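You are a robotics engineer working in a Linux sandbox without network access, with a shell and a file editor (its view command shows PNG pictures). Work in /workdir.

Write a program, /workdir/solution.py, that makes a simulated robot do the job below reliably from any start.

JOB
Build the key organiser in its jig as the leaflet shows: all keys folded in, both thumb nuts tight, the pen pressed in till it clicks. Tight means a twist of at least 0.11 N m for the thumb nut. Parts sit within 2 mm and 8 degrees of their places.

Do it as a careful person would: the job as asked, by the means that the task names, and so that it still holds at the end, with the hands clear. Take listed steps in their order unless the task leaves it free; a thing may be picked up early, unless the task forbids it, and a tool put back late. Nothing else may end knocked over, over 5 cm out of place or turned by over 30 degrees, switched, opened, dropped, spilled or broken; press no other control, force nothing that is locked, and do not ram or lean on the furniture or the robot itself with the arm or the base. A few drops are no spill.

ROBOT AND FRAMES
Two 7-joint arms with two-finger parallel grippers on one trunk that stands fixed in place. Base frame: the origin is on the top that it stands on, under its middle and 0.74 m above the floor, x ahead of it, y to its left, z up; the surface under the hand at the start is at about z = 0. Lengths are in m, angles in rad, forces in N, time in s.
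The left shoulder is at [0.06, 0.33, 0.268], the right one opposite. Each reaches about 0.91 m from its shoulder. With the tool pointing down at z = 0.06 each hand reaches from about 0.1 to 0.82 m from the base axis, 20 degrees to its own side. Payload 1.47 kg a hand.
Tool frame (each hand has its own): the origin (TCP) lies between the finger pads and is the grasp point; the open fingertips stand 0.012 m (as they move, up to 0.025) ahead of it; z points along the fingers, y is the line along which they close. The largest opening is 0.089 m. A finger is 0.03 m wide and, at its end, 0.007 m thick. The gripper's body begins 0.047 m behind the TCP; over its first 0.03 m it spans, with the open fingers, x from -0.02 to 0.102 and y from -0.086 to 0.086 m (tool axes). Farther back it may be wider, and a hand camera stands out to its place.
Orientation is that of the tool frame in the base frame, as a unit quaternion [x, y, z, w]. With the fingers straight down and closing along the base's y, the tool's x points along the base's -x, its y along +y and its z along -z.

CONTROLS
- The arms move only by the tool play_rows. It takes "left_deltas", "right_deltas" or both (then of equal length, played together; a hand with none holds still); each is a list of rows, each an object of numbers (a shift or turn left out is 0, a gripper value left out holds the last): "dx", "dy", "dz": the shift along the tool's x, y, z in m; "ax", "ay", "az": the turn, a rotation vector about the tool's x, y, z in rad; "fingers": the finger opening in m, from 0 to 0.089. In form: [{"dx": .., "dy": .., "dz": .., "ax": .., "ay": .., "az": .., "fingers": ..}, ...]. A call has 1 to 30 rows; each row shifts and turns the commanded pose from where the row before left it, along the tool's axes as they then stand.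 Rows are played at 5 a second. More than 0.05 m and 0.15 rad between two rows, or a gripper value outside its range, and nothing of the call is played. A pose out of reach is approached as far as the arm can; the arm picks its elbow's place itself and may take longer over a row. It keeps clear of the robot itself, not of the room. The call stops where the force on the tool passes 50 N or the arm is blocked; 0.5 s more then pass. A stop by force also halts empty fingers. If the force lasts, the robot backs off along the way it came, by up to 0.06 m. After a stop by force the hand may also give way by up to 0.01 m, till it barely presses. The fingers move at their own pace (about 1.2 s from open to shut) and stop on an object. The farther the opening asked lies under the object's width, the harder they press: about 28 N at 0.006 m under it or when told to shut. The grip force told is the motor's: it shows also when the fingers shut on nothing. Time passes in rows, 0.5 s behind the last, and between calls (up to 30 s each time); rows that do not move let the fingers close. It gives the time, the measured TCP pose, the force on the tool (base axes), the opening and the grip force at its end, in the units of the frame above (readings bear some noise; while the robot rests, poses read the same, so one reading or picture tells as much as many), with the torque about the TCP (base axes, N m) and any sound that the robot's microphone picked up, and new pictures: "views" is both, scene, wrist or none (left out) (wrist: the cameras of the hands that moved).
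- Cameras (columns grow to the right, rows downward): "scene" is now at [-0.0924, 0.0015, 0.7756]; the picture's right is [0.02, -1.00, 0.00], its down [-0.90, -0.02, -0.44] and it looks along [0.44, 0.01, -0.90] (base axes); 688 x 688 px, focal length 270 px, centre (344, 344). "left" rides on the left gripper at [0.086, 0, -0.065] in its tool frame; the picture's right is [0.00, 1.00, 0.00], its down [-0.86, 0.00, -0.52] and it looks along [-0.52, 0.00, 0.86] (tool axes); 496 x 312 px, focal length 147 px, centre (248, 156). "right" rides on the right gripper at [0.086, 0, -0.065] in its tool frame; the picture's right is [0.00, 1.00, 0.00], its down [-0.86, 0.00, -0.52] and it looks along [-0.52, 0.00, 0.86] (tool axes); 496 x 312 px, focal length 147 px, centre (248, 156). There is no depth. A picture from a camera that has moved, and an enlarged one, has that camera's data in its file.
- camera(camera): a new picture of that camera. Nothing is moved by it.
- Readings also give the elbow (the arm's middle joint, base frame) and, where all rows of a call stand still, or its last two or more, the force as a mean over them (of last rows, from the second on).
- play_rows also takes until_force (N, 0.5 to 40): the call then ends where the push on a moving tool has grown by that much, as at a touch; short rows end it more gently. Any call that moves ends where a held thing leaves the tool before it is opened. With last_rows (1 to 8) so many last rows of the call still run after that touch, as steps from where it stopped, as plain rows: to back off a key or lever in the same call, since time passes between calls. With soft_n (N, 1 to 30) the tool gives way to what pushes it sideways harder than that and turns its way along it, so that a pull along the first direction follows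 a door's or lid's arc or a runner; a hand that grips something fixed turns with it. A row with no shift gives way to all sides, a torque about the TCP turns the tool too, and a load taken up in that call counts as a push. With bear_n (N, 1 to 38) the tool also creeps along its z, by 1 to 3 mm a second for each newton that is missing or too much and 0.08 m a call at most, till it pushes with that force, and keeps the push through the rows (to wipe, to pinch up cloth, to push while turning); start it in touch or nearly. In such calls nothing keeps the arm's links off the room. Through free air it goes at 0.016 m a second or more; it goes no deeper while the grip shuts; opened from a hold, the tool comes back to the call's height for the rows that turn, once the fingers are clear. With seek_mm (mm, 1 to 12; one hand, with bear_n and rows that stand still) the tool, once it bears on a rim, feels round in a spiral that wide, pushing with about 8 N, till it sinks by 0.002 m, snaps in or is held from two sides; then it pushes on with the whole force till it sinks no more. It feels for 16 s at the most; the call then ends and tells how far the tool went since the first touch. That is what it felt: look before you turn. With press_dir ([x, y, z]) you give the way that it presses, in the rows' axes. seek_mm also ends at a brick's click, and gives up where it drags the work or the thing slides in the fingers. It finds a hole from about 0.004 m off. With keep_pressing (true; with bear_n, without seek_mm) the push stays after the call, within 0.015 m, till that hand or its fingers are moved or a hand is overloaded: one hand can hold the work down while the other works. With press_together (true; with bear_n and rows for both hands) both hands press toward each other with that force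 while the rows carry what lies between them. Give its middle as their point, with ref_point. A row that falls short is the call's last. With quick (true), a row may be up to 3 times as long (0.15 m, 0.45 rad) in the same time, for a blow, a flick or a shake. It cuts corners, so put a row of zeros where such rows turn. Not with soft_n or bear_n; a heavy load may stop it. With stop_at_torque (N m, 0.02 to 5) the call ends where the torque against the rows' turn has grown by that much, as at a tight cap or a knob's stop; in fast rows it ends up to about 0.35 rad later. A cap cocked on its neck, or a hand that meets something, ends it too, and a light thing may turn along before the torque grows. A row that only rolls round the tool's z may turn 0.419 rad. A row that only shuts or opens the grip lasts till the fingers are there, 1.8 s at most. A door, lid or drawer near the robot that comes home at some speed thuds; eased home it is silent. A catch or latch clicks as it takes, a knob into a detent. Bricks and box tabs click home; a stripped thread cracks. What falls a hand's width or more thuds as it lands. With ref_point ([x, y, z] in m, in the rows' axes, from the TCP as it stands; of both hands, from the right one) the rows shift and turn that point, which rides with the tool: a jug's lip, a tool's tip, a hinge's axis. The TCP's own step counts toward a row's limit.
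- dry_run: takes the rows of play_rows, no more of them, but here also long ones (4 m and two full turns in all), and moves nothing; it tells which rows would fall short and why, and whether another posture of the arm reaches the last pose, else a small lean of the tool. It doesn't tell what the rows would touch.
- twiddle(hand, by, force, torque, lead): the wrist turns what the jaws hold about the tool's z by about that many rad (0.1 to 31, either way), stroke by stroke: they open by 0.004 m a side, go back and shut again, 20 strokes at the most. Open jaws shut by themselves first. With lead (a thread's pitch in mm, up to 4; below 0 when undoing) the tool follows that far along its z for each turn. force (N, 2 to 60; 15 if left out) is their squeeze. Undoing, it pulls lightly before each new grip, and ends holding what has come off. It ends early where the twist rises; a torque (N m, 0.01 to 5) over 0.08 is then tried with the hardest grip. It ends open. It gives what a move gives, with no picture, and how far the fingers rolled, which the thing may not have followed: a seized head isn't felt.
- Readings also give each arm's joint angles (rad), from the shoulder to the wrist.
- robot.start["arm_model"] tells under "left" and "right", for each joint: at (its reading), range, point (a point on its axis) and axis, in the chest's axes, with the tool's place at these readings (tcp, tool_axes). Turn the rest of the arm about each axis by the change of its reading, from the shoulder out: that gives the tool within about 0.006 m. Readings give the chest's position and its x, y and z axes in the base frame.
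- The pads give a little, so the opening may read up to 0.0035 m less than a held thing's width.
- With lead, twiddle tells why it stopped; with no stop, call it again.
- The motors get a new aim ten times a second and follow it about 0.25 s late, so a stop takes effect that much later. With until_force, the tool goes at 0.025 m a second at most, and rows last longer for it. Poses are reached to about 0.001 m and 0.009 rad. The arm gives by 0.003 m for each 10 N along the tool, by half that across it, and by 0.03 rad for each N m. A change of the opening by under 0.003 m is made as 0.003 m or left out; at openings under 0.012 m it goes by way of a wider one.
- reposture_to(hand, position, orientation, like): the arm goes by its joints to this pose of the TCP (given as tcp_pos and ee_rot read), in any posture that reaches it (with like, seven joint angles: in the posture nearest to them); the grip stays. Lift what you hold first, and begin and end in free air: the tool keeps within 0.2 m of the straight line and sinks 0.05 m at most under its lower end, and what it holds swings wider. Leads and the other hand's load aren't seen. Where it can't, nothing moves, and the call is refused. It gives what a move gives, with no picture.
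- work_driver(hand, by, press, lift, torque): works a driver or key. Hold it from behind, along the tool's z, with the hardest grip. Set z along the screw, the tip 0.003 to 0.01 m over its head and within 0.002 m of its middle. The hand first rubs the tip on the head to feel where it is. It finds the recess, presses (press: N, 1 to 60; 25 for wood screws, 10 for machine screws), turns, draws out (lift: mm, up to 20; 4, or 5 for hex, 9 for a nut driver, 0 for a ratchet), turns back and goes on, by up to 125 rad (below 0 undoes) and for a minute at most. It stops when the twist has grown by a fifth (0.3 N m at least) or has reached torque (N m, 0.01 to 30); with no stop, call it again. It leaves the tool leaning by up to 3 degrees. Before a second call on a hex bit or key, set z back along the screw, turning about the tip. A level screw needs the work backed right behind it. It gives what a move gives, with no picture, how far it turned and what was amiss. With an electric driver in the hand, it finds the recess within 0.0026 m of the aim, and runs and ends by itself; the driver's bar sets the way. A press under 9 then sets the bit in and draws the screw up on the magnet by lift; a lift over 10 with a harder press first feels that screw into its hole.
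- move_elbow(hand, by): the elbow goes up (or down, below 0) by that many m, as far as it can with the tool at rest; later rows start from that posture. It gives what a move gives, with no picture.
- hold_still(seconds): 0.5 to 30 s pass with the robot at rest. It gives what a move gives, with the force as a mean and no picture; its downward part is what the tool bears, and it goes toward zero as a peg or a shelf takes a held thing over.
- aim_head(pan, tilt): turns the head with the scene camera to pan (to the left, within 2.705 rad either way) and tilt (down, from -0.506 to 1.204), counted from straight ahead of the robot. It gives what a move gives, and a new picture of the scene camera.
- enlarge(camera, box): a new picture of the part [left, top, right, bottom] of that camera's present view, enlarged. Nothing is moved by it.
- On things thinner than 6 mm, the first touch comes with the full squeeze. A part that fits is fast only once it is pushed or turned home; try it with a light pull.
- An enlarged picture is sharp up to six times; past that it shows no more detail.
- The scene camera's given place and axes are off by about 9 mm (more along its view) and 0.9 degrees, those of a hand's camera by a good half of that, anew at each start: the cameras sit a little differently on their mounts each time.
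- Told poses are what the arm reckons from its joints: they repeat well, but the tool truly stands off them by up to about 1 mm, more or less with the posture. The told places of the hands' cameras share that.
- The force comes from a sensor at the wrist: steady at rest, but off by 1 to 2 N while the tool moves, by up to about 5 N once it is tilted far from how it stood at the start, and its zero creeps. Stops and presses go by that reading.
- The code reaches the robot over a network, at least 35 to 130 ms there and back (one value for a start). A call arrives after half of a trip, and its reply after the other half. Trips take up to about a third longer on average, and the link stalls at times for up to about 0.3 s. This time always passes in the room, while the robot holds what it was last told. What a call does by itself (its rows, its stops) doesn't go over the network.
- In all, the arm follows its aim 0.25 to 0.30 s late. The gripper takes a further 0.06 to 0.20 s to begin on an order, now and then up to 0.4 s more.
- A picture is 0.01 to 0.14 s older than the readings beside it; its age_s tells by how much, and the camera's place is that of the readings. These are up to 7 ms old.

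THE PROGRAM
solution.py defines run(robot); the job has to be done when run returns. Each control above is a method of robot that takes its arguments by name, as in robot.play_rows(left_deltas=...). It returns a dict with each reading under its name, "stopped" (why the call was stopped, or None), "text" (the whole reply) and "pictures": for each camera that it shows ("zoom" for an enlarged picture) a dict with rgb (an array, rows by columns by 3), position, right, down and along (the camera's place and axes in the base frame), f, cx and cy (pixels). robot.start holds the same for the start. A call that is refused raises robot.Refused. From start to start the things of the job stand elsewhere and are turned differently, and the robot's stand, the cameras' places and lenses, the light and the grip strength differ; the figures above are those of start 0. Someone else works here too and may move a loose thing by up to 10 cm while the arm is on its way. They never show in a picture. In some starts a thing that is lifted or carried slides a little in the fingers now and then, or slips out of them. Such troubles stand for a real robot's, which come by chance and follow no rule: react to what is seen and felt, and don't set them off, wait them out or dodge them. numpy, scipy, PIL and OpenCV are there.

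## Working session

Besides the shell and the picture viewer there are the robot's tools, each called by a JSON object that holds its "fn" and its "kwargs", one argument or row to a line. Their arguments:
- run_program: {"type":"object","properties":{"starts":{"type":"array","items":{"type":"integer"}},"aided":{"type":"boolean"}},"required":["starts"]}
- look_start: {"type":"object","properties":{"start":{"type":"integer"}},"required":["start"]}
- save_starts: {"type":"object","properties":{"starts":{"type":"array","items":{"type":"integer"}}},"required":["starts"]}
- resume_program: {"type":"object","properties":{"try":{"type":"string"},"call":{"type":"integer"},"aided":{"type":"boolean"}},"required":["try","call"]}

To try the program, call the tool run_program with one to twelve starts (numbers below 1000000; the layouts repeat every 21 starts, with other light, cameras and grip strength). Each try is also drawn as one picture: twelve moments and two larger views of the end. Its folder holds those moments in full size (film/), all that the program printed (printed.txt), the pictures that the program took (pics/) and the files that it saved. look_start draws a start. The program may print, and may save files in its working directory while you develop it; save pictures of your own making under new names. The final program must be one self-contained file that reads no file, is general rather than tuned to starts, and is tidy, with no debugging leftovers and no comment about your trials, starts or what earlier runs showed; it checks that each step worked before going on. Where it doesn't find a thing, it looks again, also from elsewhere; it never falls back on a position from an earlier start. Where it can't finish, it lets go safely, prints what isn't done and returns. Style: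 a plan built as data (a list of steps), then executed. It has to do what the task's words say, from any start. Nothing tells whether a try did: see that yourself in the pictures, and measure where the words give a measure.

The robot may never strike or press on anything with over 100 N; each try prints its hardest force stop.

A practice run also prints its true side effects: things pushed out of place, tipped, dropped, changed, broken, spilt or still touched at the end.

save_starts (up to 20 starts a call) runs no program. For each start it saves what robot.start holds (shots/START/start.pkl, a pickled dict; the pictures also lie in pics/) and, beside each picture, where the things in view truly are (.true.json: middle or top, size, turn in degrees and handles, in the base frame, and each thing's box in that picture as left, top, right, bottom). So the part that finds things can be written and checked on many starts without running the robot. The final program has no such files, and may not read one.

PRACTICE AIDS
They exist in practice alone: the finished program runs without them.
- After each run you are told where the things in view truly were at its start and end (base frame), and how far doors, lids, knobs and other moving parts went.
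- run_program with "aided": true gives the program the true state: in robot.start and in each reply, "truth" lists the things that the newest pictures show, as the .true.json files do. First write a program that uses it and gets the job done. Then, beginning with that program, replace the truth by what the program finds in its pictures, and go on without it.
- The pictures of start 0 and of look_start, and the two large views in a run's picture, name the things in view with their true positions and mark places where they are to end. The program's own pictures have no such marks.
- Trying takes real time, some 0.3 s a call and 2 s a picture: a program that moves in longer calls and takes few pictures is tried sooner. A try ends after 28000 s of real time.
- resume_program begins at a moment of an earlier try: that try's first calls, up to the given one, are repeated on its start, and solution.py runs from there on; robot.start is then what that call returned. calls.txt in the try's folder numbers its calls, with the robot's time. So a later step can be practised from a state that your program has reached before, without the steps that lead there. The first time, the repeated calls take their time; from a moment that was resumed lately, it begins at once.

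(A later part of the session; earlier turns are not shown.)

```bash
cd /workdir; cat src/h_scene.py src/f_arm.py
```

```text
# ---------------------------------------------------------------- what stands where

FIELD = 0.17
BRASS_SET = (A_POST_SCALE, A_BRASS_KEY, A_LINER, A_RING)
STEEL_SET = (A_STEEL_KEY, A_PEN_SCALE, A_NUT, A_PEN)
BASE_IN_JIG = slid(z=13.4 * MM)
JIG_SEEN = 0.48


def span(a, b):
    return np.linalg.norm(np.subtract(a[:2], b[:2]))


def box_round(shape, frame, margin):
    low, high = shape.points.min(0) - margin, shape.points.max(0) + margin
    return apply(frame, list(itertools.product(*zip(low, high))))


def lies_at(thing, seat):
    offset = offset_of(thing.frame, seat)
    tilt, yaw = tilt_of(thing.frame), abs(offset[5])
    straight = tilt < 14 * DEG if thing.kind.round else tilt < 7 * DEG and yaw < 5 * DEG
    return straight and np.linalg.norm(offset[:2]) < 2 * MM and -4.5 * MM < offset[2] < 3 * MM


class Scene:
    """Finds the fixtures and the parts with the hands' cameras and keeps track of them."""

    def __init__(self, arms, mover, kinds):
        self.arms, self.mover = arms, mover
        self.wanted = Counter(kinds)
        self.jig = self.base = None
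        self.boards, self.loose, self.built, self.ghosts = [], [], [], []
        self.homes, self.hints = {}, {}

    def solids(self, but=None):
        """Everything on the table that is known, as shapes with their frames."""
        things = [self.jig] + self.boards + self.built + [each for each in self.loose if each.merit > 1.6]
        return [(thing.shape, thing.frame) for thing in things if thing is not but] + [(FOOT, arm.foot) for arm in self.arms]

    def screens(self, but=None):
        """The parts that may hide another one."""
        held = [arm.held for arm in self.arms if arm.held]
        things = self.built + held + [each for each in self.loose if each.merit > LIKELY]
        return [(thing.shape, thing.frame) for thing in things if thing is not but]

    def unsink(self, thing):
        """Raises a thing whose fitted pose reaches a little into the table, a board or the jig."""
        slabs = [(BOARD, board.frame) for board in self.boards] + [(JIG, self.jig.frame)]
        lifts = np.arange(0, 3.5, 0.2)[:, None, None] * MM * Z
        points = apply(thing.frame, thing.shape.skin) + lifts
        rooms = [points[..., 2]] + [shape.distance(apply(inverse(frame), points)) for shape, frame in slabs]
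        for room in (np.min(rooms, axis=0), rooms[0]):
            free = np.flatnonzero(room.min(1) > -0.2 * MM)
            if len(free):
                thing.frame = shifted(thing.frame, lifts[free[0], 0])
                return

    def survey(self):
        """Finds the fixtures, measures both cameras' mounts and takes stock of the parts."""
        self.find_fixtures()
        views = []
        for arm, board in zip(self.arms, self.boards):
            views.append(self.views_of(board.centre, [arm]))
            self.calibrate(arm, board, views[-1])
        liners = [max([thing.merit for thing in spot(A_LINER, pair, board.centre, FIELD)], default=0)
                  for board, pair in zip(self.boards, views)]
        for index, (board, pair) in enumerate(zip(self.boards, views)):
            brass = index == np.argmax(liners)
            board.shape, kinds = (BRASS_BOARD, BRASS_SET) if brass else (STEEL_BOARD, STEEL_SET)
            self.homes.update(dict.fromkeys(kinds, board))
            self.take_stock(board.centre, kinds, pair)

    def overviews(self, x, y, yaw):
        """A wide picture from high up by either hand, the left one at y and the right one opposite."""
        for arm in sorted(self.arms, key=lambda each: -abs(each.tool[1, 3])):
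            side = np.sign(arm.chain.shoulder[1])
            self.mover.go_to_best([[down_at((x, side * y, 0.32), side * yaw)]], arms=[arm])
        return [arm.snap(np.array([(ahead, across, 0) for ahead in (-0.2, 3) for across in (-3, 3)]), 2)
                for arm in self.arms]

    def find_fixtures(self):
        for attempt, station in enumerate(((0.33, 0.2, 0), (0.29, 0.3, 0.3), (0.3, 0.17, -0.3))):
            views = self.overviews(*station)
            if attempt == 0:
                for arm, view in zip(self.arms, views):
                    self.calibrate_roughly(arm, view)
            leaflets = [thing for y in (-0.2, 0.15) for thing in spot_fixtures(A_LEAFLET, views, np.r_[0.55, y, 0], 0.25)]
            self.mover.standing = [thing for thing in sorted(leaflets, key=lambda each: -each.merit)[:1] if thing.merit > 0.55]
            self.boards, jigs = [], []
            for found, kind, least, most in ((self.boards, A_BOARD, 0.7, 2), (jigs, A_JIG, 0.7, 1)):
                for thing in spot_fixtures(kind, views, np.r_[0.32, -0.05, 0], 0.5):
                    clear = all(span(thing.centre, each.centre) > 0.13 for each in self.boards + self.mover.standing)
                    if clear and thing.merit > least and len(found) < most:
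                        found.append(thing)
            if jigs and len(self.boards) == 2 and self.mover.standing:
                break
        if not jigs or len(self.boards) < 2:
            raise Trouble("the jig and the two parts boards were not found")
        self.jig = jigs[0]
        self.put_jig(self.jig.frame)
        self.boards.sort(key=lambda board: -board.centre[1])
        self.mover.sides = [self.boards[1].centre[1] - 0.34, self.boards[0].centre[1] + 0.34]

    def calibrate_roughly(self, arm, overview):
        """Places the camera by how it sees the fingers."""
        shape = fingers(arm.gap)
        view = arm.snap(apply(arm.tool, shape.edges[:, :3]))
        view.screens, slack = [], np.array([7 * MM] * 3 + [0.3 * DEG] * 3)
        seen = search(shape, black, [view.tool], [view], slack)
        seen = refine(shape, seen, [view], (4, 3, 2, 1.2, 0.8, 0.6), prior=view.tool, slack=slack)
        arm.remount(inverse(seen) @ view.tool, [view, overview])
        arm.finger_view = view, shape

    def calibrate(self, arm, board, views):
        """Places the camera so that it sees the fingers where they are and the board alike from two sides."""
        board.frame = max([board] + spot_fixtures(A_BOARD, views, board.centre, 0.08), key=lambda each: each.merit
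                          + (each is not board)).frame
        close, shape = arm.finger_view
        for _ in range(2):
            sightings = [(close, shape, refine(shape, close.tool, [close], (1.5, 0.8, 0.6)), True)]
            for view in views:
                frame = search(BOARD, grey, [board.frame], [view], np.array([4 * MM] * 3 + [DEG] * 3), (3, 1.8, 1.2), 120)
                frame = refine(BOARD, frame, [view], (1.5, 0.8, 0.6))
                if support(BOARD, frame, [view]) > 0.6 and span(frame[:3, 3], board.frame[:3, 3]) < 10 * MM:
                    sightings.append((view, BOARD, frame, False))
            arm.remount(calibration(sightings), views + [close])
        frame = refine(BOARD, board.frame, views, (3, 1.5, 0.8, 0.6), slack=FLAT)
        board.frame = on_table(frame) @ spun(Z, math.pi * (frame[0, 1] < 0))

    def views_of(self, centre, arms=None):
        """Pictures of the field round centre from two sides."""
        yaws, views = np.arange(12) * 30 * DEG, []
        goals = [[down_at(np.r_[centre[:2], 0.235] - 0.01 * turn(Z, yaw)[:, 0], yaw)] for yaw in yaws]
        costs = behind = 9.0 * (centre[0] - 0.11 * np.cos(yaws) > 0.5)
        for _ in range(2):
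            arm, index = self.mover.go_to_best(goals, costs, arms)
            likeness_of_yaw = np.cos(yaws - yaws[index])
            costs = behind + 9 * (likeness_of_yaw > 0.1) + 0.5 * likeness_of_yaw
            views.append(arm.snap(np.c_[circle(FIELD) + centre[:2], np.zeros(24)], 3))
        return views

    def take_stock(self, centre, kinds, views):
        """Renews what is known of the things of these kinds in the field round centre."""
        kinds = [kind for kind in kinds if self.wanted[kind]]
        kept = [thing for thing in self.loose if thing.kind not in kinds or span(thing.centre, centre) > FIELD]
        built = [(thing.shape, thing.frame) for thing in self.built]
        found = [thing for kind in kinds for thing in spot(kind, views, centre, FIELD, built)]
        if self.built and span(centre, self.jig.centre) < FIELD:
            top = max(thing.frame[2, 3] for thing in self.built[:9]) + 4 * MM
            found += [thing for kind in kinds for thing in spot(kind, views, self.jig.centre, 70 * MM, built, top)]
        found = [thing for thing in found if thing.merit > POSSIBLE and self.has_room(thing) and not self.is_print(thing, views)]
        self.loose = []
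        for thing in sorted(kept + found, key=lambda each: -each.merit - 0.3 * (each in kept)):
            rivals = [each for each in self.loose + self.built
                      if thing.merit < LIKELY or each.shape is thing.shape or each.kind.paint is thing.kind.paint]
            rivals += [each for each in self.ghosts if each.kind is thing.kind and thing.merit < LIKELY]
            if (sum(each.kind is thing.kind for each in self.loose) < self.wanted[thing.kind]
                    and all(thing.overlaps(each) < 0.6 for each in rivals)):
                self.unsink(thing)
                self.loose.append(thing)

    def has_room(self, thing):
        """Whether a loose thing can lie where it seems to: not within the jig or the work, nor where its like is built."""
        lifted = Thing(thing.kind, shifted(thing.frame, MM * Z))
        return sum(lifted.overlaps(each, -MM) for each in self.built + [self.jig]) < 0.2 and not self.is_built(thing)

    def is_built(self, thing):
        return any(thing.overlaps(each, 6 * MM) > 0.8 for each in self.built if each.kind is thing.kind)

    def is_print(self, thing, views):
        """Whether a thing is seen against the leaflet, which bears pictures of all the parts."""
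        behind = [(view.on_level(view.project(thing.centre[None])[0], MM), view.camera[:3, 3]) for view in views]
        return any(LEAFLET.hides(apply(inverse(leaflet.frame), point), apply(inverse(leaflet.frame), eye))[0]
                   for leaflet in self.mover.standing for point, eye in behind)

    def places_to_look(self, first):
        """Some places, then the whole table in the order of its distance from the first of them."""
        ys = np.arange(self.mover.sides[0] + 0.2, self.mover.sides[1] - 0.1, 0.2)
        return first + sorted((np.array([x, y, 0]) for x in (0.2, 0.38) for y in ys), key=lambda at: span(at, first[0]))

    def find(self, kind):
        """A loose thing of this kind; where none is known well, the hands look for one."""
        home = self.homes[kind]
        first = [self.hints.pop(kind)] if kind in self.hints else []
        least = np.inf if first else LIKELY
        for place in self.places_to_look(first + [home.centre]):
            things = [thing for thing in self.loose if thing.kind is kind and thing.merit > least]
            if things:
                return max(things, key=self.appeal)
            least = POSSIBLE
            kinds = [each for each in self.homes if self.homes[each] is home] if span(place, home.centre) < 0.12 else [kind]
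            try:
                self.take_stock(place, kinds, self.views_of(place))
            except Trouble as trouble:
                print(f"could not look round {place[:2].round(2)}: {trouble}")
        self.ghosts = []
        raise Trouble(f"no {kind.name} is to be seen")

    def appeal(self, thing):
        """Of like things, one is preferred that is seen well, lies on top, is near the jig and has given no trouble."""
        troubles = sum(span(thing.centre, each.centre) < 10 * MM for each in self.ghosts)
        return min(thing.merit, 2) + 10 * thing.centre[2] - span(thing.centre, self.jig.centre) - troubles

    def lose(self, thing):
        """Notes that a thing is no longer where it was, so that it is sought round there."""
        self.loose = [each for each in self.loose if each is not thing]
        self.hints[thing.kind] = thing.centre

    def doubt(self, thing):
        """Notes that a thing may have been a mistake, so that a faint likeness there is passed over."""
        self.ghosts.append(thing)
        self.lose(thing)

    def book(self, thing, frame):
        """Counts a part as built, at this pose."""
        thing.seat, thing.frame = inverse(self.base) @ frame, frame
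        self.built.append(thing)
        self.wanted[thing.kind] -= 1

    def unbook(self, thing, seen):
        """Counts a part as loose again: as it was seen, if that is sure."""
        self.built.remove(thing)
        self.wanted[thing.kind] += 1
        if seen.merit > LIKELY and self.has_room(seen):
            self.loose.append(seen)
        else:
            self.lose(thing)

    def is_threaded(self, thing):
        """Whether a thing is a nut that sits on a post, and so may not be lifted."""
        x, y, z = apply(inverse(self.base), thing.centre) / MM if thing.kind is A_NUT else (0, 0, 0)
        return math.hypot(abs(x) - POST_AT, y) < 3 and z < POST_TOP + 7 and tilt_of(thing.frame) < 15 * DEG

    def confirm(self, arm, thing):
        """Renews a loose thing's pose from two close pictures, the second one taken from a little aside."""
        here, points = arm.aim, box_round(thing.shape, thing.frame, 7 * MM)
        views = [arm.snap(points, 5)]
        self.mover.step_aside(arm)
        views.append(arm.snap(points, 5))
        arm.move(here)
        seen = confirmed(thing, views, self.screens(thing))
        if seen.merit < CONFIRMED or self.is_built(seen):
            self.doubt(thing)
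            raise Trouble(f"the {thing.kind.name} is not where it was seen")
        thing.frame, thing.merit = seen.frame, seen.merit
        self.unsink(thing)

    def sight_jig(self, view):
        """Renews the poses of the jig, the posts and all that is built from a close picture, if it shows them."""
        before, spread = (self.jig.frame, self.base), np.array([6 * MM, 6 * MM, MM, 0, 0, 3 * DEG])
        sought = search(JIG, grey, [self.jig.frame], [view], spread, (3, 1.8, 1, 0.6))
        fits = [self.fit_jig(start, view) for start in (self.jig.frame, sought)]
        merit, *poses = fits[int(fits[1][0] > fits[0][0] + 0.02)]
        self.jig.frame, base = poses if merit > JIG_SEEN else before
        self.put_base(base)
        return merit > JIG_SEEN

    def fit_jig(self, start, view):
        """The support and the poses of the jig and of the work in it, as they fit near start."""
        self.put_jig(start)
        frame = refine(JIG, start, [view], (5, 3, 2, 1.2, 0.8, 0.6), self.screens(), on_table(start), FLAT)
        self.put_jig(frame)
        merit = support(JIG, frame, [view], self.screens())
        if not self.built:
            return merit, frame, self.base
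        kind, marks = (A_POST_SCALE, POSTS) if self.wanted[A_NUT] else (A_PEN_SCALE, SLOT)
        guide = next(each for each in self.built if each.kind is kind)
        slack = np.array([0.6 * MM, 0.6 * MM, 0.2 * MM, 0.1 * DEG, 0.1 * DEG, 0.6 * DEG])
        seen = refine(marks, guide.frame, [view], (4, 2.5, 1.5, 0.8, 0.6), self.screens(guide), slack=slack)
        return (2 * merit + support(marks, seen, [view], self.screens(guide))) / 3, frame, seen @ inverse(guide.seat)

    def is_seated(self, thing, view):
        """Whether the picture shows a built part where it belongs."""
        kind, seat, others = thing.kind, thing.frame, self.screens(thing)
        loose = np.array([0.7 * MM, 0.7 * MM, 3 * MM, 4 * DEG, 4 * DEG, 10 * DEG])
        starts = [(seat, loose * (0.7, 0.7, 0.2, 0.2, 0.2, 0.3)), (seat, loose),
                  (search(kind.shape, kind.paint, [seat], [view], loose), loose)]
        frames = [aligned(kind, refine(kind.shape, start, [view], (4, 2.5, 1.5, 0.8, 0.6), others, seat, slack), [view], others)
                  for start, slack in starts]
        merits = np.array([support(kind.shape, frame, [view], others) for frame in frames])
        best = np.argmax(merits + (0.12, 0.05, 0))
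        if kind.hallmark and kind.hallmark(frames[best], [view], others) < 0.2:
            return False
        return (merits[best] > 0.3 and likeness(kind, frames[best], [view], others) > 0.75
                and lies_at(Thing(kind, frames[best]), seat))

    def put_jig(self, frame):
        self.jig.frame = frame
        self.put_base(frame @ BASE_IN_JIG)

    def put_base(self, frame):
        self.base = frame
        for thing in self.built:
            thing.frame = frame @ thing.seat

    def find_jig(self):
        """Looks for a jig that is no longer where it was."""
        for place in self.places_to_look([self.jig.centre]):
            try:
                jigs = spot_fixtures(A_JIG, self.views_of(place), place, FIELD)
            except Trouble:
                continue
            if jigs and jigs[0].merit > 0.8:
                frame = max((jigs[0].frame @ spin for spin in A_JIG.turns), key=lambda each: each[:3, 0] @ self.jig.frame[:3, 0])
                return self.put_jig(frame)
        raise Trouble("the jig is not to be seen")


# ---------------------------------------------------------------- the robot's arms and their cameras

GIVE = 0.43 * MM
THREAD_LEAD = 0.8


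class Trouble(Exception):
    """Something did not go as planned; the step may be tried again."""


class Dropped(Exception):
    """A part has left the fingers; its frame is where that was noticed."""

    def __init__(self, thing):
        super().__init__(f"the {thing.kind.name} slipped out of the fingers")
        self.thing = thing


def quaternion(frame):
    return Rotation.from_matrix(frame[:3, :3]).as_quat().tolist()


def camera_of(picture):
    axes = np.c_[picture["right"], picture["down"], picture["along"]]
    return pose(picture["position"], Rotation.from_matrix(axes).as_matrix())


class Arm:
    """One arm: its newest readings, the pose that it was last told, and its camera."""

    def __init__(self, robot, name, arms):
        self.robot, self.name, self.arms = robot, name, arms
        start = robot.start
        chest = pose(start["chest position"], np.transpose(start["chest axes"]))
        self.chain = Chain(start["arm_model"][name], chest)
        self.foot = pose(self.chain.shoulder * (1, 1, 0))
        self.read(start)
        self.aim = self.tool
        picture = start["pictures"][name]
        self.mount = self.told_mount = inverse(self.tool) @ camera_of(picture)
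        self.lens = picture["f"], (picture["cx"], picture["cy"])
        self.size = np.array(picture["rgb"].shape[1::-1])
        self.held, self.clicked = None, False

    @property
    def other(self):
        return next(arm for arm in self.arms if arm is not self)

    def read(self, reply):
        def reading(what):
            return np.array(reply[f"{self.name}_{what}"])
        self.tool = pose(reading("tcp_pos"), Rotation.from_quat(reading("ee_rot")).as_matrix())
        self.joints, self.gap, self.force = reading("joint angles"), float(reading("finger_gap")), reading("ft_force")

    def call(self, control, **arguments):
        try:
            reply = getattr(self.robot, control)(**arguments)
        except self.robot.Refused as refusal:
            raise Trouble(f"{control} was refused: {refusal}") from None
        for arm in self.arms:
            arm.read(reply)
        if reply["stopped"] or control == "twiddle":
            self.aim = self.tool
        self.clicked |= any(sound in str(reply.get("heard")) for sound in ("snap", "click"))
        for arm in self.arms:
            if arm.held:
                arm.held.frame = arm.tool @ arm.held.grip
                if arm.gap < 0.3 * arm.held.hold.width:
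                    thing, arm.held = arm.held, None
                    raise Dropped(thing)
        return reply

    def rows(self, goals, stride=0.03, swing=0.12):
        """Rows that lead the commanded pose along straight lines through the goals."""
        rows, at = [], self.aim
        for goal in goals:
            shift, spin = goal[:3, 3] - at[:3, 3], rotvec(at[:3, :3].T @ goal[:3, :3])
            count = max(1, math.ceil(np.linalg.norm(shift) / stride), math.ceil(np.linalg.norm(spin) / swing))
            for k in range(count):
                local = (at[:3, :3] @ turn(spin, k / count)).T @ shift
                rows.append(dict(zip(("dx", "dy", "dz", "ax", "ay", "az"), (np.r_[local, spin] / count).tolist())))
            at = goal
        return rows

    def play(self, rows, **options):
        return self.call("play_rows", **{f"{self.name}_deltas": rows}, **options)

    def move(self, *goals, gap=None, stride=0.03, **options):
        """Moves along straight lines; tells why the move was stopped, if it was."""
        rows = self.rows(goals, stride)
        if gap is not None:
            rows[0]["fingers"] = float(gap)
        self.aim = goals[-1]
        for first in range(0, len(rows), 30):
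            stopped = self.play(rows[first:first + 30], **options)["stopped"]
            if stopped:
                return stopped
        return None

    def reach(self, *goals, **options):
        """Moves through free air and makes sure that the last goal is reached."""
        stopped = self.move(*goals, **options)
        if stopped or apart(self.tool, goals[-1])[0] > 4 * MM:
            raise Trouble(f"the {self.name} hand did not get to its goal: {stopped}")

    def feel(self, goal, force):
        """Moves slowly to goal or till something is touched, and tells if that happened."""
        return bool(self.move(goal, stride=3 * MM, until_force=force))

    def bear(self, force, gap=None, **options):
        """Presses straight down with this force, setting the fingers meanwhile if a gap is given."""
        rows = [{}, {}] + ([] if gap is None else [{"fingers": float(gap)}])
        self.play(rows, bear_n=force, press_dir=(-self.tool[2, :3]).tolist(), **options)
        self.aim = shifted(self.tool, -GIVE * max(self.force[2], 0) * Z)

    def twiddle(self, by, torque):
        """Screws down what lies between the fingers, and tells if the twist rose to that torque."""
        reply = self.call("twiddle", hand=self.name, by=by, force=25, torque=torque, lead=THREAD_LEAD)
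        return "rose to the torque" in str(reply["stopped"])

    def can_move(self, *goals):
        rows = self.rows(goals, stride=0.2, swing=0.6)
        return "short" not in self.robot.dry_run(**{f"{self.name}_deltas": rows})["text"]

    def grip(self, gap):
        self.play([{"fingers": float(gap)}])

    def let_go(self, gap):
        thing, self.held = self.held, None
        self.grip(gap)
        return thing

    def swing_to(self, goal, joints):
        """Moves by the joints; where something is in the way, goes back."""
        for frame, like in ((goal, joints), (self.tool, self.joints)):
            self.aim = self.tool
            stopped = self.call("reposture_to", hand=self.name, position=frame[:3, 3].tolist(),
                                orientation=quaternion(frame), like=like.tolist())["stopped"]
            if not stopped and frame is goal:
                self.aim = goal
                return
        self.aim = self.tool
        raise Trouble(f"the {self.name} arm was stopped on its way")

    def screens(self, tool, gap):
        return [(shape, tool) for shape in (fingers(gap), linkage(gap), PALM)]

    def sight(self, tool):
        """What the camera would take in from this pose of the tool, as a view without a picture."""
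        return View(np.empty((*self.size[::-1], 0)), tool @ self.mount, *self.lens, self.screens(tool, self.gap))

    def snap(self, points, zoom=None):
        """An enlarged picture of the points: a single one, or as many joined as that zoom needs."""
        self.call("hold_still", seconds=0.5)
        pixels = self.sight(self.tool).project(points)[0].clip(0, self.size)
        low, high = pixels.min(0) - 3, pixels.max(0) + 3
        units = self.size // math.gcd(*self.size.tolist())
        wanted = ((high - low) / self.size).max() if zoom is None else 1 / zoom
        tile = units * math.ceil(np.clip(wanted, 1 / 6, 1) * self.size[0] / units[0])
        counts = np.clip(np.ceil((high - low) / tile - 0.15), 1, self.size // tile).astype(int)
        corner = np.clip(np.round((low + high - counts * tile) / 2), 0, self.size - counts * tile).astype(int)
        tiles = [[self.robot.enlarge(camera=self.name, box=np.r_[first, first + tile].tolist())["pictures"]["zoom"]
                  for first in corner + tile * [(column, row) for column in range(counts[0])]]
                 for row in range(counts[1])]
        first = tiles[0][0]
        tool = pose(self.tool[:3, 3], camera_of(first)[:3, :3] @ self.told_mount[:3, :3].T)
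        view = View(np.vstack([np.hstack([picture["rgb"] for picture in row]) for row in tiles]), tool @ self.mount,
                    first["f"], (first["cx"], first["cy"]), self.screens(tool, self.gap))
        view.tool = tool
        return view

    def remount(self, change, views):
        """Corrects the camera's place on the tool, also in views that it has taken."""
        self.mount = change @ self.mount
        for view in views:
            view.camera = view.tool @ self.mount
```

```bash
cd /workdir; cat src/c_fit.py src/g_motion.py
```

```text
# ---------------------------------------------------------------- pictures and model fitting

class View:
    """A picture, the pose of its camera (x right, y down, z along) and what stands in front of it."""

    def __init__(self, rgb, camera, focal, centre, screens=()):
        self.rgb, self.camera, self.focal = rgb, camera, focal
        self.centre = np.asarray(centre, float) - 0.5
        self.screens = list(screens)
        self.size = np.array(rgb.shape[1::-1])

    def project(self, points):
        local = (np.asarray(points) - self.camera[:3, 3]) @ self.camera[:3, :3]
        depth = np.maximum(local[..., 2:], 1e-3)
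        return self.centre + self.focal * local[..., :2] / depth, depth[..., 0]

    def on_level(self, pixels, height):
        """Where the sight lines of the pixels meet a level plane."""
        flat = (np.asarray(pixels, float) - self.centre) / self.focal
        rays = np.concatenate([flat, np.ones_like(flat[..., :1])], -1) @ self.camera[:3, :3].T
        return self.camera[:3, 3] + rays * (height - self.camera[2, 3]) / np.minimum(rays[..., 2:], -1e-3)

    def shows(self, points, others=(), border=3):
        """Which points lie in the picture and behind nothing known."""
        pixels = self.project(points)[0]
        seen = ((pixels > border) & (pixels < self.size - 1 - border)).all(1)
        for shape, frame in self.screens + list(others):
            back = inverse(frame)
            seen[seen] = ~shape.hides(apply(back, points[seen]), apply(back, self.camera[:3, 3]))
        return seen

    def from_above(self, centre, radius, pitch):
        """The square round centre as a camera at the same place would see it looking straight down."""
        eye, size = self.camera[:3, 3], int(2 * radius / pitch)
        plan = View(np.empty((size, size, 0)), pose(eye, turn(X, math.pi)), (eye[2] - centre[2]) / pitch,
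                    size / 2 + (eye - centre)[:2] * (1, -1) / pitch, self.screens)
        pixels = self.project(plan.on_level(np.dstack(np.meshgrid(*[np.arange(size)] * 2)), centre[2]))[0]
        finer = pitch * self.focal / np.linalg.norm(centre - eye)
        plan.rgb = sample(cv2.GaussianBlur(self.tone, (0, 0), max(0.35 * finer, 0.3)), pixels)
        plan.open = sample(self.open, pixels, cv2.BORDER_CONSTANT)
        return plan

    def seen_from(self, frame):
        """The same picture with its places given in the frame's own axes."""
        back = inverse(frame)
        return View(self.rgb, back @ self.camera, self.focal, self.centre + 0.5,
                    [(shape, back @ each) for shape, each in self.screens])

    @cached_property
    def tone(self):
        return cv2.GaussianBlur(self.rgb.astype(np.float32), (0, 0), 0.6)

    @cached_property
    def open(self):
        """One where the picture is not covered by a screen, a half along the screens' outline, else zero."""
        mask = np.ones(self.size[::-1], np.float32)
        for shape, frame in self.screens:
            for corners in shape.corners:
                pixels, depth = self.project(apply(frame, corners))
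                if depth.min() > 20 * MM:
                    cv2.fillConvexPoly(mask, cv2.convexHull(pixels.round().astype(np.int32)), 0)
        return (cv2.erode(mask, np.ones((9, 9))) + cv2.dilate(mask, np.ones((9, 9)))) / 2

    @lru_cache(maxsize=20)
    def cues(self, paint, blur):
        """Two layers for the direction of any edge, as a doubled angle, and two for the way out of the paint."""
        if blur:
            return cv2.GaussianBlur(self.cues(paint, 0), (0, 0), blur) * np.float32(blur)
        root = np.sqrt(self.tone + 20)
        colour = 2 * root - root.mean(2, keepdims=True)
        (dx, px), (dy, py) = ([cv2.Sobel(layer, -1, *way, scale=1 / 8) for layer in (colour, paint(self.tone))]
                              for way in ((1, 0), (0, 1)))
        edge = np.dstack([(dx * dx - dy * dy).mean(2), 2 * (dx * dy).mean(2)])
        edge /= (dx * dx + dy * dy).mean(2, keepdims=True) + 0.4 ** 2
        outward = -np.dstack([px, py]) / (np.hypot(px, py)[..., None] + 0.12)
        return (np.dstack([edge, outward]) * (self.open[..., None] > 0.9)).astype(np.float32)


def sample(image, pixels, border=cv2.BORDER_REPLICATE):
    grid = pixels.reshape(-1, pixels.shape[-2], 2).astype(np.float32)
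    return cv2.remap(image, grid, None, cv2.INTER_LINEAR, borderMode=border).reshape(pixels.shape[:-1] + image.shape[2:])


Trace = namedtuple("Trace", "index rim points pixels normals slopes scale")


def trace(shape, frame, view, others=(), screened=True):
    """The shape's visible edge points in a view, their outward normals there, and how they follow the pose."""
    eye = view.camera[:3, 3]
    index, rim = shape.outline(apply(inverse(frame), eye))
    points = apply(frame, shape.edges[index, :3])
    if screened:
        keep = view.shows(points, others)
        keep[keep] = view.open[tuple(view.project(points[keep])[0].round().astype(int).T[::-1])] != 0.5
        index, rim, points = index[keep], rim[keep], points[keep]
    edges = shape.edges[index]
    pixels, depth = view.project(points)
    across = unit(np.cross(edges[:, 3:6] @ frame[:3, :3].T, points - eye))
    outward = (edges[:, 6:9] + edges[:, 9:12]) @ frame[:3, :3].T
    across *= np.where((across * outward).sum(1) < 0, -1, 1)[:, None]
    flat = across @ view.camera[:3, :2]
    scale = view.focal / depth / np.linalg.norm(flat, axis=1)
    slopes = np.c_[across, np.cross(points - frame[:3, 3], across)] * scale[:, None]
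    return Trace(index, rim, points, pixels, unit(flat), slopes, view.focal / depth)


def uncrowded(found, gap):
    """Leaves out the inner edges that run within gap pixels of the silhouette."""
    keep = np.ones(len(found.index), bool)
    if found.rim.any() and not found.rim.all():
        away = found.pixels[~found.rim, None] - found.pixels[found.rim]
        nearest = (away ** 2).sum(2).argmin(1)
        away = away[np.arange(len(nearest)), nearest]
        keep[~found.rim] = np.abs((away * found.normals[found.rim][nearest]).sum(1)) > gap
    return Trace(*(column[keep] for column in found))


def contrasts(view, found, reach):
    """Edge strength along each normal, every half pixel out to reach."""
    steps = np.arange(-2 * reach - 1, 2 * reach + 2) * 0.5
    line = found.pixels[:, None] + steps[:, None] * found.normals[:, None]
    side = found.normals[:, None, ::-1] * (1, -1)
    profile = sum(sample(view.tone, line + side * k) for k in (-1.2, 0, 1.2)) / 3
    change = profile[:, 2:] - profile[:, :-2]
    light = (profile[:, 2:] + profile[:, :-2]).mean(2) / 2
    grey = change.mean(2, keepdims=True)
    strength = np.sqrt(grey[..., 0] ** 2 + 3 * ((change - grey) ** 2).mean(2))
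    return steps[1:-1], strength * 12 / np.sqrt(light + 25)


def peaks(steps, strength, most=4):
    """The offsets and strengths of each row's strongest local maxima."""
    before, here, after = strength[:, :-2], strength[:, 1:-1], strength[:, 2:]
    height = np.where((here > before) & (here >= after), here, 0)
    offset = steps[1:-1] + 0.25 * ((after - before) / np.maximum(2 * here - before - after, 1e-6)).clip(-1, 1)
    best = np.argsort(-height, axis=1)[:, :most]
    return np.take_along_axis(offset, best, 1), np.take_along_axis(height, best, 1)


def nudged(frame, step):
    return pose(frame[:3, 3] + step[:3], turn(step[3:], 1.0) @ frame[:3, :3])


FREE = np.array([30 * MM] * 3 + [30 * DEG] * 3)
FLAT = np.array([30 * MM] * 2 + [0.5 * MM] + [0.15 * DEG] * 2 + [30 * DEG])


def refine(shape, frame, views, widths=(3.0, 1.5, 0.8, 0.6), others=(), prior=None, slack=FREE):
    """Pulls a pose onto the edges in the views; widths are the rounds' catch ranges in pixels."""
    prior = frame if prior is None else prior
    for width in widths:
        slopes, offsets, weights = [], [], []
        for view in views:
            found = uncrowded(trace(shape, frame, view, others), 1.5 + 2.5 * width)
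            if len(found.index) >= 4:
                offset, height = peaks(*contrasts(view, found, math.ceil(2.5 * width) + 1))
                slopes.append(found.slopes)
                offsets.append(offset)
                weights.append(height ** 2 / (height ** 2 + 8 ** 2) * np.sqrt(height / 20))
        if not slopes:
            break
        slopes, offsets, weights = np.vstack(slopes), np.vstack(offsets), np.vstack(weights)
        drift, step = offset_of(frame, prior), np.zeros(6)
        for _ in range(6):
            miss = offsets - (slopes @ step)[:, None]
            belief = weights * np.exp(-0.5 * (miss / width) ** 2)
            belief /= (belief.sum(1, keepdims=True) + 0.15) * (2 * width) ** 2
            step = np.linalg.solve(slopes.T @ (slopes * belief.sum(1)[:, None]) + np.diag(slack ** -2.0),
                                   slopes.T @ (belief * offsets).sum(1) - drift / slack ** 2)
        frame = nudged(frame, step)
    return frame


def support(shape, frame, views, others=()):
    """How well the views' edges bear a pose out, from 0 to 1."""
    marks = []
    for view in views:
        found = uncrowded(trace(shape, frame, view, others), 2.5)
        if len(found.index) >= 4:
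            offset, height = peaks(*contrasts(view, found, 3))
            marks.append((height ** 2 / (height ** 2 + 6 ** 2) * np.exp(-0.5 * (offset / 0.7) ** 2)).max(1))
    marks = np.concatenate(marks) if marks else np.zeros(0)
    return marks.sum() / (len(marks) + 5)


def tracked(shape, frame, views, doubt, others=(), slack=None):
    """The best fit from many starts within doubt of the frame, with its support less a price for the distance."""
    fits = []
    for step in np.random.default_rng(0).normal(size=(40, 6)) * doubt * np.linspace(0, 1.3, 40)[:, None]:
        start = nudged(frame, step)
        fit = refine(shape, start, views, (4, 2.5, 1.5, 0.8, 0.6), others, start, doubt if slack is None else slack)
        price = 0.008 * ((offset_of(fit, frame) / doubt) ** 2).sum()
        fits.append((support(shape, fit, views, others) - price, fit))
    return max(fits, key=lambda each: each[0])


SLIPPED = np.array([4 * MM, 0.6 * MM, 1.5 * MM, 1.5 * DEG, 5 * DEG, 3 * DEG])


def gripped(shape, grip, pinched, view):
    """The support and the pose of a shape that the fingers pinch at that point of it, from a view in the tool's axes.

    One picture tells its bearing well and its distance poorly. Things slide along the fingers, not across them,
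    so the distance is that at which the pinched point keeps its x, unless the picture speaks clearly against it."""
    widths, sight = (4, 2.5, 1.5, 0.8, 0.6), apply(grip, pinched) - view.camera[:3, 3]
    slack = np.array([5 * MM, 0.4 * MM, 0.5 * MM, 1.5 * DEG, 3 * DEG, 4 * DEG])
    seen = refine(shape, grip, [view], widths, slack=slack * (1, 1, 0.16, 1, 1, 1))
    if support(shape, seen, [view]) < 0.55:
        seen = max(seen, tracked(shape, grip, [view], SLIPPED, slack=slack)[1], key=lambda each: support(shape, each, [view]))
    drift = (apply(seen, pinched) - apply(grip, pinched))[0]
    kept = shifted(seen, (np.clip(drift, -0.4 * MM, 0.4 * MM) - drift) * sight / sight[0])
    kept = refine(shape, kept, [view], widths[2:], slack=slack * (0.02, 1, 1, 1, 1, 1))
    merits = [support(shape, each, [view]) for each in (kept, seen)]
    return max(merits), seen if merits[1] > merits[0] + 0.2 else kept


def offset_of(frame, origin):
    """The step that leads from origin to frame."""
    return np.r_[frame[:3, 3] - origin[:3, 3], rotvec(frame[:3, :3] @ origin[:3, :3].T)]


def calibration(sightings):
    """The turn and shift of a camera on its tool under which its sightings agree.

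    Each is a view, a shape, its pose as fitted there, and whether it rides on the tool or lies on the table.
    What lies on the table is one and the same thing."""
    weights = []
    for view, shape, frame, rides in sightings:
        slopes = trace(shape, frame, view, screened=not rides).slopes
        doubt = np.repeat((0.1 * MM, 0.4 * DEG) if rides else (0.25 * MM, 0.1 * DEG), 3)
        weights.append(np.linalg.inv(np.linalg.cholesky(9 * np.linalg.inv(slopes.T @ slopes) + np.diag(doubt ** 2))))
    lying = next((frame for _, _, frame, rides in sightings if not rides), np.eye(4))

    def misses(guess):
        change, place = nudged(np.eye(4), guess[:6]), level(lying[:3, 3] * (1, 1, 0) + guess[6:9], yaw_of(lying) + guess[9])
        terms = [weight @ offset_of(view.tool @ change @ inverse(view.tool) @ frame, view.tool if rides else place)
                 for weight, (view, _, frame, rides) in zip(weights, sightings)]
        return np.concatenate(terms + [guess[3:6] / DEG, [guess[8] / (0.7 * MM)], guess[6:]])

    return nudged(np.eye(4), least_squares(misses, np.zeros(10), x_scale=MM).x[:6])


def cue_weights(normals, painted):
    """What each layer of the cues counts for on an edge with this outward normal."""
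    x, y = normals[..., 0], normals[..., 1]
    return np.stack([x * x - y * y, 2 * x * y, x * painted, y * painted], -1)


def silhouette_marks(shape, positions, rotations, view, paint, blur):
    """How well the silhouette and the holes' mouths fit the view's blurred cues, for many poses at once."""
    edges = shape.edges[::1 + len(shape.edges) // 300].astype(np.float32)
    to_camera = (view.camera[:3, :3].T @ rotations).astype(np.float32)
    origin = ((positions - view.camera[:3, 3]) @ view.camera[:3, :3]).astype(np.float32)
    eyes = -(origin[:, None] @ to_camera)[:, 0]
    front_a, front_b = (eyes @ faces.T > (faces * edges[:, :3]).sum(1) for faces in (edges[:, 6:9], edges[:, 9:12]))
    mouths = np.where(np.abs(edges[:, 8]) > 0.9, front_a, front_b)
    which, index = np.nonzero(np.where(edges[:, 15] < 0, front_a != front_b, mouths))
    points, tangents, outward = ((to_camera @ vectors.T)[which, :, index]
                                 for vectors in (edges[:, :3], edges[:, 3:6], edges[:, 6:9] + edges[:, 9:12]))
    points += origin[which]
    across = np.cross(tangents, points)
    normals = unit(across[:, :2]) * np.sign((across * outward).sum(1))[:, None]
    pixels = view.centre + view.focal * points[:, :2] / np.maximum(points[:, 2:], 1e-3)
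    pixels = np.resize(pixels, (len(pixels) // 1000 + 1, 1000, 2))
    cues = sample(view.cues(paint, blur), pixels, cv2.BORDER_CONSTANT).reshape(-1, 4)[:len(index)]
    marks = (cues * cue_weights(normals, edges[index, 13] == 1)).sum(1)
    return np.bincount(which, marks, len(positions)) / (np.bincount(which, minlength=len(positions)) + 1)


def search(shape, paint, frames, views, spread, blurs=(2.5, 1.8, 1.2, 0.8, 0.6), crowd=240):
    """The best pose near the frames, by a crowd of trial poses that closes in; blurs are in mm.

    The spread is that of shifts along and turns about the base axes."""
    dice = np.random.default_rng(0)
    middle = shape.points.mean(0)
    places, rotations = np.array([apply(frame, middle) for frame in frames]), np.array(frames)[:, :3, :3]
    for step, blur in enumerate(np.repeat(blurs, 2)):
        parents = np.arange(crowd * (1 if step else 3)) % len(places)
        moves = dice.normal(size=(len(parents), 6)) * spread * 0.72 ** step * dice.uniform(0.2, 1, (len(parents), 1))
        moves[:len(places)] = 0
        places = places[parents] + moves[:, :3]
        rotations = Rotation.from_rotvec(moves[:, 3:]).as_matrix() @ rotations[parents]
        marks = 0
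        for view in views:
            pixels = blur * MM * view.focal / view.project(places[0])[1]
            marks = marks + silhouette_marks(shape, places - rotations @ middle, rotations, view, paint,
                                             1.5 ** round(math.log(max(pixels, 1), 1.5)))
        best = np.argsort(-marks)[:12]
        places, rotations = places[best], rotations[best]
    return pose(places[0] - rotations[0] @ middle, rotations[0])


def propose(kind, rotations, view, centre, radius, most):
    """Likely poses of a kind of thing that rests round centre, by sliding its silhouettes over the view from above."""
    middle = kind.shape.points.mean(0)
    reach = np.linalg.norm(kind.shape.points - middle, axis=1).max()
    places = [centre + Z * ((middle - kind.shape.points) @ rotation[2]).max() for rotation in rotations]
    plan = view.from_above(places[0], radius + reach, kind.pitch * MM)
    size, pad = plan.size[0], int(3 * reach / MM / kind.pitch)
    weights = cue_weights(np.tile(circle(1, sides=16), (2, 1)), np.arange(32) >= 16).astype(np.float32)
    maps = np.pad(np.tensordot(weights, plan.cues(kind.paint, 1.2), (1, 2)), ((0, 0), (pad, pad), (pad, pad)))
    best, which = np.zeros((size, size), np.float32), np.zeros((size, size), int)
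    for index, (rotation, place) in enumerate(zip(rotations, places)):
        found = trace(kind.shape, pose(place - rotation @ middle, rotation), plan, screened=False)
        rim = np.flatnonzero(found.rim)[::1 + found.rim.sum() // 90]
        offsets = (found.pixels[rim] - plan.project(place)[0]).round().astype(int).clip(-pad, pad) + pad
        layers = np.round(np.arctan2(*found.normals[rim].T[::-1]) * 8 / math.pi).astype(int) % 16
        marks = np.zeros_like(best)
        for (x, y), layer in zip(offsets, layers + 16 * (kind.shape.edges[found.index[rim], 13] == 1)):
            marks += maps[layer, y:y + size, x:x + size]
        marks /= len(rim)
        which[marks > best] = index
        best = np.maximum(best, marks)
    apart_by = 2 * int(0.4 * min(reach, 25 * MM) / MM / kind.pitch) + 1
    rows, columns = np.nonzero((best == cv2.dilate(best, np.ones((apart_by, apart_by)))) & (best > 0.1))
    proposals = []
    for k in np.argsort(-best[rows, columns])[:most]:
        index = which[rows[k], columns[k]]
        rotation, place = rotations[index], plan.on_level((columns[k], rows[k]), places[index][2])
        proposals.append((best[rows[k], columns[k]], pose(place - rotation @ middle, rotation)))
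    return proposals


# ---------------------------------------------------------------- choosing postures and ways

TRAVEL_FLOOR = 65 * MM
SHELF_EDGE, SHELF_HEIGHT = 0.35, 0.655
TWISTS = (0.0, 0.6, -0.6, 1.1, -1.1)
HAND_POINTS = np.vstack([oblong(44, 2 * half, x=0) @ np.eye(2, 3) + (0, 0, z)
                         for half, z in ((30, 25), (55, 15), (87, -40))] + [BULK.points / MM]) * MM


def down_at(position, yaw):
    """The tool pointing down; at a yaw of zero its camera is on the robot's side."""
    return level(position, yaw) @ FINGERS_DOWN


def hoisted(tool, thing=None):
    """The tool raised, if need be, till the hand and what it holds are above the travel floor."""
    points = HAND_POINTS if thing is None else np.vstack([HAND_POINTS, apply(thing.grip, thing.shape.points)])
    return shifted(tool, Z * max(TRAVEL_FLOOR + 2 * MM - apply(tool, points)[:, 2].min(), 0))


def shortfall(room, wanted):
    return np.maximum(wanted - room, 0) / wanted


class Mover:
    """Plans and makes the arms' long moves, clear of the leaflet, the shelves, the room's sides and each other."""

    def __init__(self, arms):
        self.arms = arms
        self.standing, self.failures, self.newest = [], [], []
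        self.sides = [-0.45, 0.45]

    def rooms(self, arm, joints, beside=False):
        """For each posture, the room above the travel floor, to what stands tall, to the robot and to the sides.

        Of the other arm only the foot counts, unless this one is to work beside it."""
        tools, balls, radii = arm.chain.tool(joints), arm.chain.balls(joints), arm.chain.radii
        points = HAND_POINTS
        if arm.held:
            points = np.vstack([points, apply(arm.held.grip, arm.held.shape.points[::3])])
        points = points @ tools[..., :3, :3].swapaxes(-1, -2) + tools[..., None, :3, 3]
        tall = (np.maximum(SHELF_EDGE - balls[..., 0], SHELF_HEIGHT - balls[..., 2]) - radii).min(-1)
        for thing in self.standing:
            back = inverse(thing.frame)
            tall = np.minimum(tall, thing.shape.distance(apply(back, points)).min(-1))
            tall = np.minimum(tall, (thing.shape.distance(apply(back, balls)) - radii)[..., ARM].min(-1))
        others = arm.other.chain.balls(arm.other.joints)
        fixed = arm.chain.room(balls, others, slice(None)) - 15 * MM if beside else arm.chain.room(balls, others, COLUMN)
        wide = np.minimum(balls[..., 1] - self.sides[0], self.sides[1] - balls[..., 1]) - radii
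        wide[..., SHOULDER] += 35 * MM
        return np.stack([points[..., 2].min(-1) - TRAVEL_FLOOR, tall - 20 * MM,
                         np.minimum(arm.chain.own_room(balls), fixed), wide[..., MOVING].min(-1)], -1)

    def postures(self, arm, goals):
        """For chains of goals (n by steps by 4 by 4), the best postures along each, and their costs."""
        count, steps = goals.shape[:2]
        chain = arm.chain
        goals = np.tile(goals, (len(TWISTS), 1, 1, 1))
        joints = np.vstack([chain.seeds(goals[:count, 0], twist) for twist in TWISTS])
        cost, found = 0.4 * np.abs(joints[:, 2]), []
        for step in range(steps):
            joints, reached = chain.solve(goals[:, step], joints, 8 if step else 14)
            _, tall, own, wide = self.rooms(arm, joints).T
            strain = (shortfall(chain.margins(joints), np.array([0.3, 0.3, 0.3, 0.15, 0.3, 0.3, 0.7])) ** 2).sum(1)
            strain += shortfall(joints[:, 5], 0.3) + 2 * shortfall(own, 40 * MM) ** 2 + 30 * np.maximum(-wide, 0)
            cost += 400 * np.maximum(-wide - 15 * MM, 0)
            cost += strain / steps + np.where(reached & (own > 0) & (tall > -16 * MM) & (wide > -50 * MM), 0, np.inf)
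            if found:
                cost[np.abs(joints - found[-1]).max(1) > 1.2] = np.inf
            found.append(joints)
        cost = (cost + 0.03 * np.abs(found[0] - arm.joints).max(1)).reshape(-1, count)
        best = cost.argmin(0) * count + np.arange(count)
        return np.stack(found, 1)[best], cost.min(0)

    def can_reach(self, arm, goal):
        """Whether the arm gets to a goal nearby without swinging its elbow."""
        joints, reached = arm.chain.solve(goal[None], arm.joints[None], margin=0.015)
        return reached[0] and (self.rooms(arm, joints)[0, 1:] > np.array([-22, -6, -55]) * MM).all()

    def way(self, arm, end):
        """Postures to pass on the way to end, the last being end itself."""
        chain, begin = arm.chain, arm.joints
        floor = np.minimum(self.rooms(arm, np.array([begin, end]), beside=True).min(0), 0) - 4 * MM
        middles = np.array([begin + share * (end - begin) for share in (0.5, 0.15, 0.85)])
        detours = sorted(itertools.product((0, -0.07, -0.14, 0.07), (0, 0.05, 0.11, 0.2, -0.06, -0.13)), key=np.linalg.norm)
        ways = [[end]]
        for ahead, up in detours[1:]:
            vias, reached = chain.solve(np.array([shifted(tool, (ahead, 0, up)) for tool in chain.tool(middles)]), middles)
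            ways += [[via, end] for via in vias[reached]] + [[vias[1], vias[2], end]] * int(reached[1:].all())
        strays = np.random.default_rng(0).normal(size=(120, 7)) * np.linspace(0.1, 0.7, 120)[:, None]
        vias = np.resize(middles, strays.shape) + strays
        ways += [[via, end] for via in vias[chain.margins(vias).min(1) > 0.1]]
        for leeway in (0, 12 * MM):
            for stops in ways:
                samples = np.vstack([np.linspace(a, b, 16) for a, b in zip([begin] + stops, stops)])
                if (self.rooms(arm, samples, beside=True) >= floor - leeway).all():
                    return stops
        raise Trouble(f"no clear way for the {arm.name} arm")

    def make_way(self, arm, postures):
        """Parks the other arm where it leaves room for these postures of this one, and if it can for the way there."""
        other, swept = arm.other, arm.chain.balls(np.vstack([np.linspace(arm.joints, postures[0], 16), postures]))
        present = arm.chain.room(swept, other.chain.balls(other.joints))
        if present.min() > 45 * MM:
            return
        shoulder = other.chain.shoulder
        bearings = np.sign(shoulder[1]) * np.array([-15, 0, 20, 45, 70]) * DEG
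        spots = np.array([[down_at((shoulder[0] + reach * math.cos(bearing), shoulder[1] + reach * math.sin(bearing), z),
                                   bearing + yaw)]
                          for bearing in bearings for reach, z in ((0.3, 0.3), (0.22, 0.33), (0.4, 0.25))
                          for yaw in (math.pi, 2, -2)])
        joints, costs = self.postures(other, spots)
        rooms = np.array([arm.chain.room(swept, balls) for balls in other.chain.balls(joints[:, 0])])
        costs += 5 * shortfall(rooms.min(1), 0.12) + 5 * shortfall(rooms[:, 15:].min(1), 40 * MM)
        costs[(rooms[:, 15:].min(1) < 5 * MM) | (rooms.min(1) < present.min() + 5 * MM)] = np.inf
        for best in np.argsort(costs)[:min(6, np.isfinite(costs).sum())]:
            try:
                return self.follow(other, self.way(other, joints[best, 0]), spots[best, 0])
            except Trouble:
                continue
        if present[15:].min() < 5 * MM:
            raise Trouble(f"the {other.name} arm cannot make way")

    def follow(self, arm, stops, goal):
        for joints in stops[:-1]:
            arm.swing_to(arm.chain.tool(joints), joints)
        arm.swing_to(goal, stops[-1])

    def rise(self, arm):
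        """Takes the hand straight up to the travel floor, and away from an arm's foot if that is near."""
        goal = hoisted(arm.aim, arm.held)
        if goal[2, 3] > arm.aim[2, 3] + 4 * MM:
            arm.move(goal)
        for each in self.arms:
            away = (goal[:3, 3] - each.foot[:3, 3]) * (1, 1, 0)
            if np.linalg.norm(away) < 0.15:
                arm.move(shifted(goal, 0.18 * unit(away) - away))

    def step_aside(self, arm):
        """Moves the hand a little, diagonally to its own axes, to the side where it has room."""
        goals = np.array([hoisted(arm.aim @ slid(x * MM, y * MM)) for x, y in ((-25, 27), (-25, -27), (18, 30), (18, -30))])
        joints, reached = arm.chain.solve(goals, np.tile(arm.joints, (len(goals), 1)))
        rooms = self.rooms(arm, joints, beside=True)[:, 1:].min(1)
        arm.move(goals[np.argmax(np.minimum(rooms, 10 * MM) + reached)])

    def travel(self, arm, goal, postures, beside=False):
        """Takes the tool to goal in the first of the postures; the others are those that it will need there."""
        self.rise(arm)
        self.rise(arm.other)
        if not beside:
            self.make_way(arm, postures)
        self.follow(arm, self.way(arm, postures[0]), goal)

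    def go_to_best(self, options, costs=0.0, arms=None):
        """Travels to the first goal of the cheapest chain of goals that an arm can follow: the arm and its index."""
        options, arms = np.array(options), arms or self.arms
        joints, strains = zip(*(self.postures(arm, options) for arm in arms))
        costs, trouble = np.array(strains) + costs, Trouble("the place is out of reach")
        for _ in range(10):
            shunned = np.zeros_like(costs)
            for failed, goal in self.failures:
                if failed in arms:
                    unlike = np.abs((options[:, -1] - goal) * (1, 1, 1, 10)).max((1, 2))
                    shunned[arms.index(failed)] += 3 * shortfall(unlike, 0.6) ** 2
            which, index = np.unravel_index(np.argmin(costs + shunned), costs.shape)
            if costs[which, index] == np.inf:
                break
            arm, costs[which, index] = arms[which], np.inf
            self.newest = [(arm, options[index, -1])]
            try:
                self.travel(arm, options[index, 0], joints[which][index])
                if options.shape[1] == 1 or arm.can_move(*options[index, 1:]):
                    return arm, index
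            except Trouble as newest:
                trouble = newest
            costs[which] += 0.7
            self.shun_newest()
        raise trouble

    def shun_newest(self):
        """Notes that the goal last chosen led to trouble, so that others are preferred to it and its like."""
        self.failures, self.newest = self.failures[-11:] + self.newest, []
```

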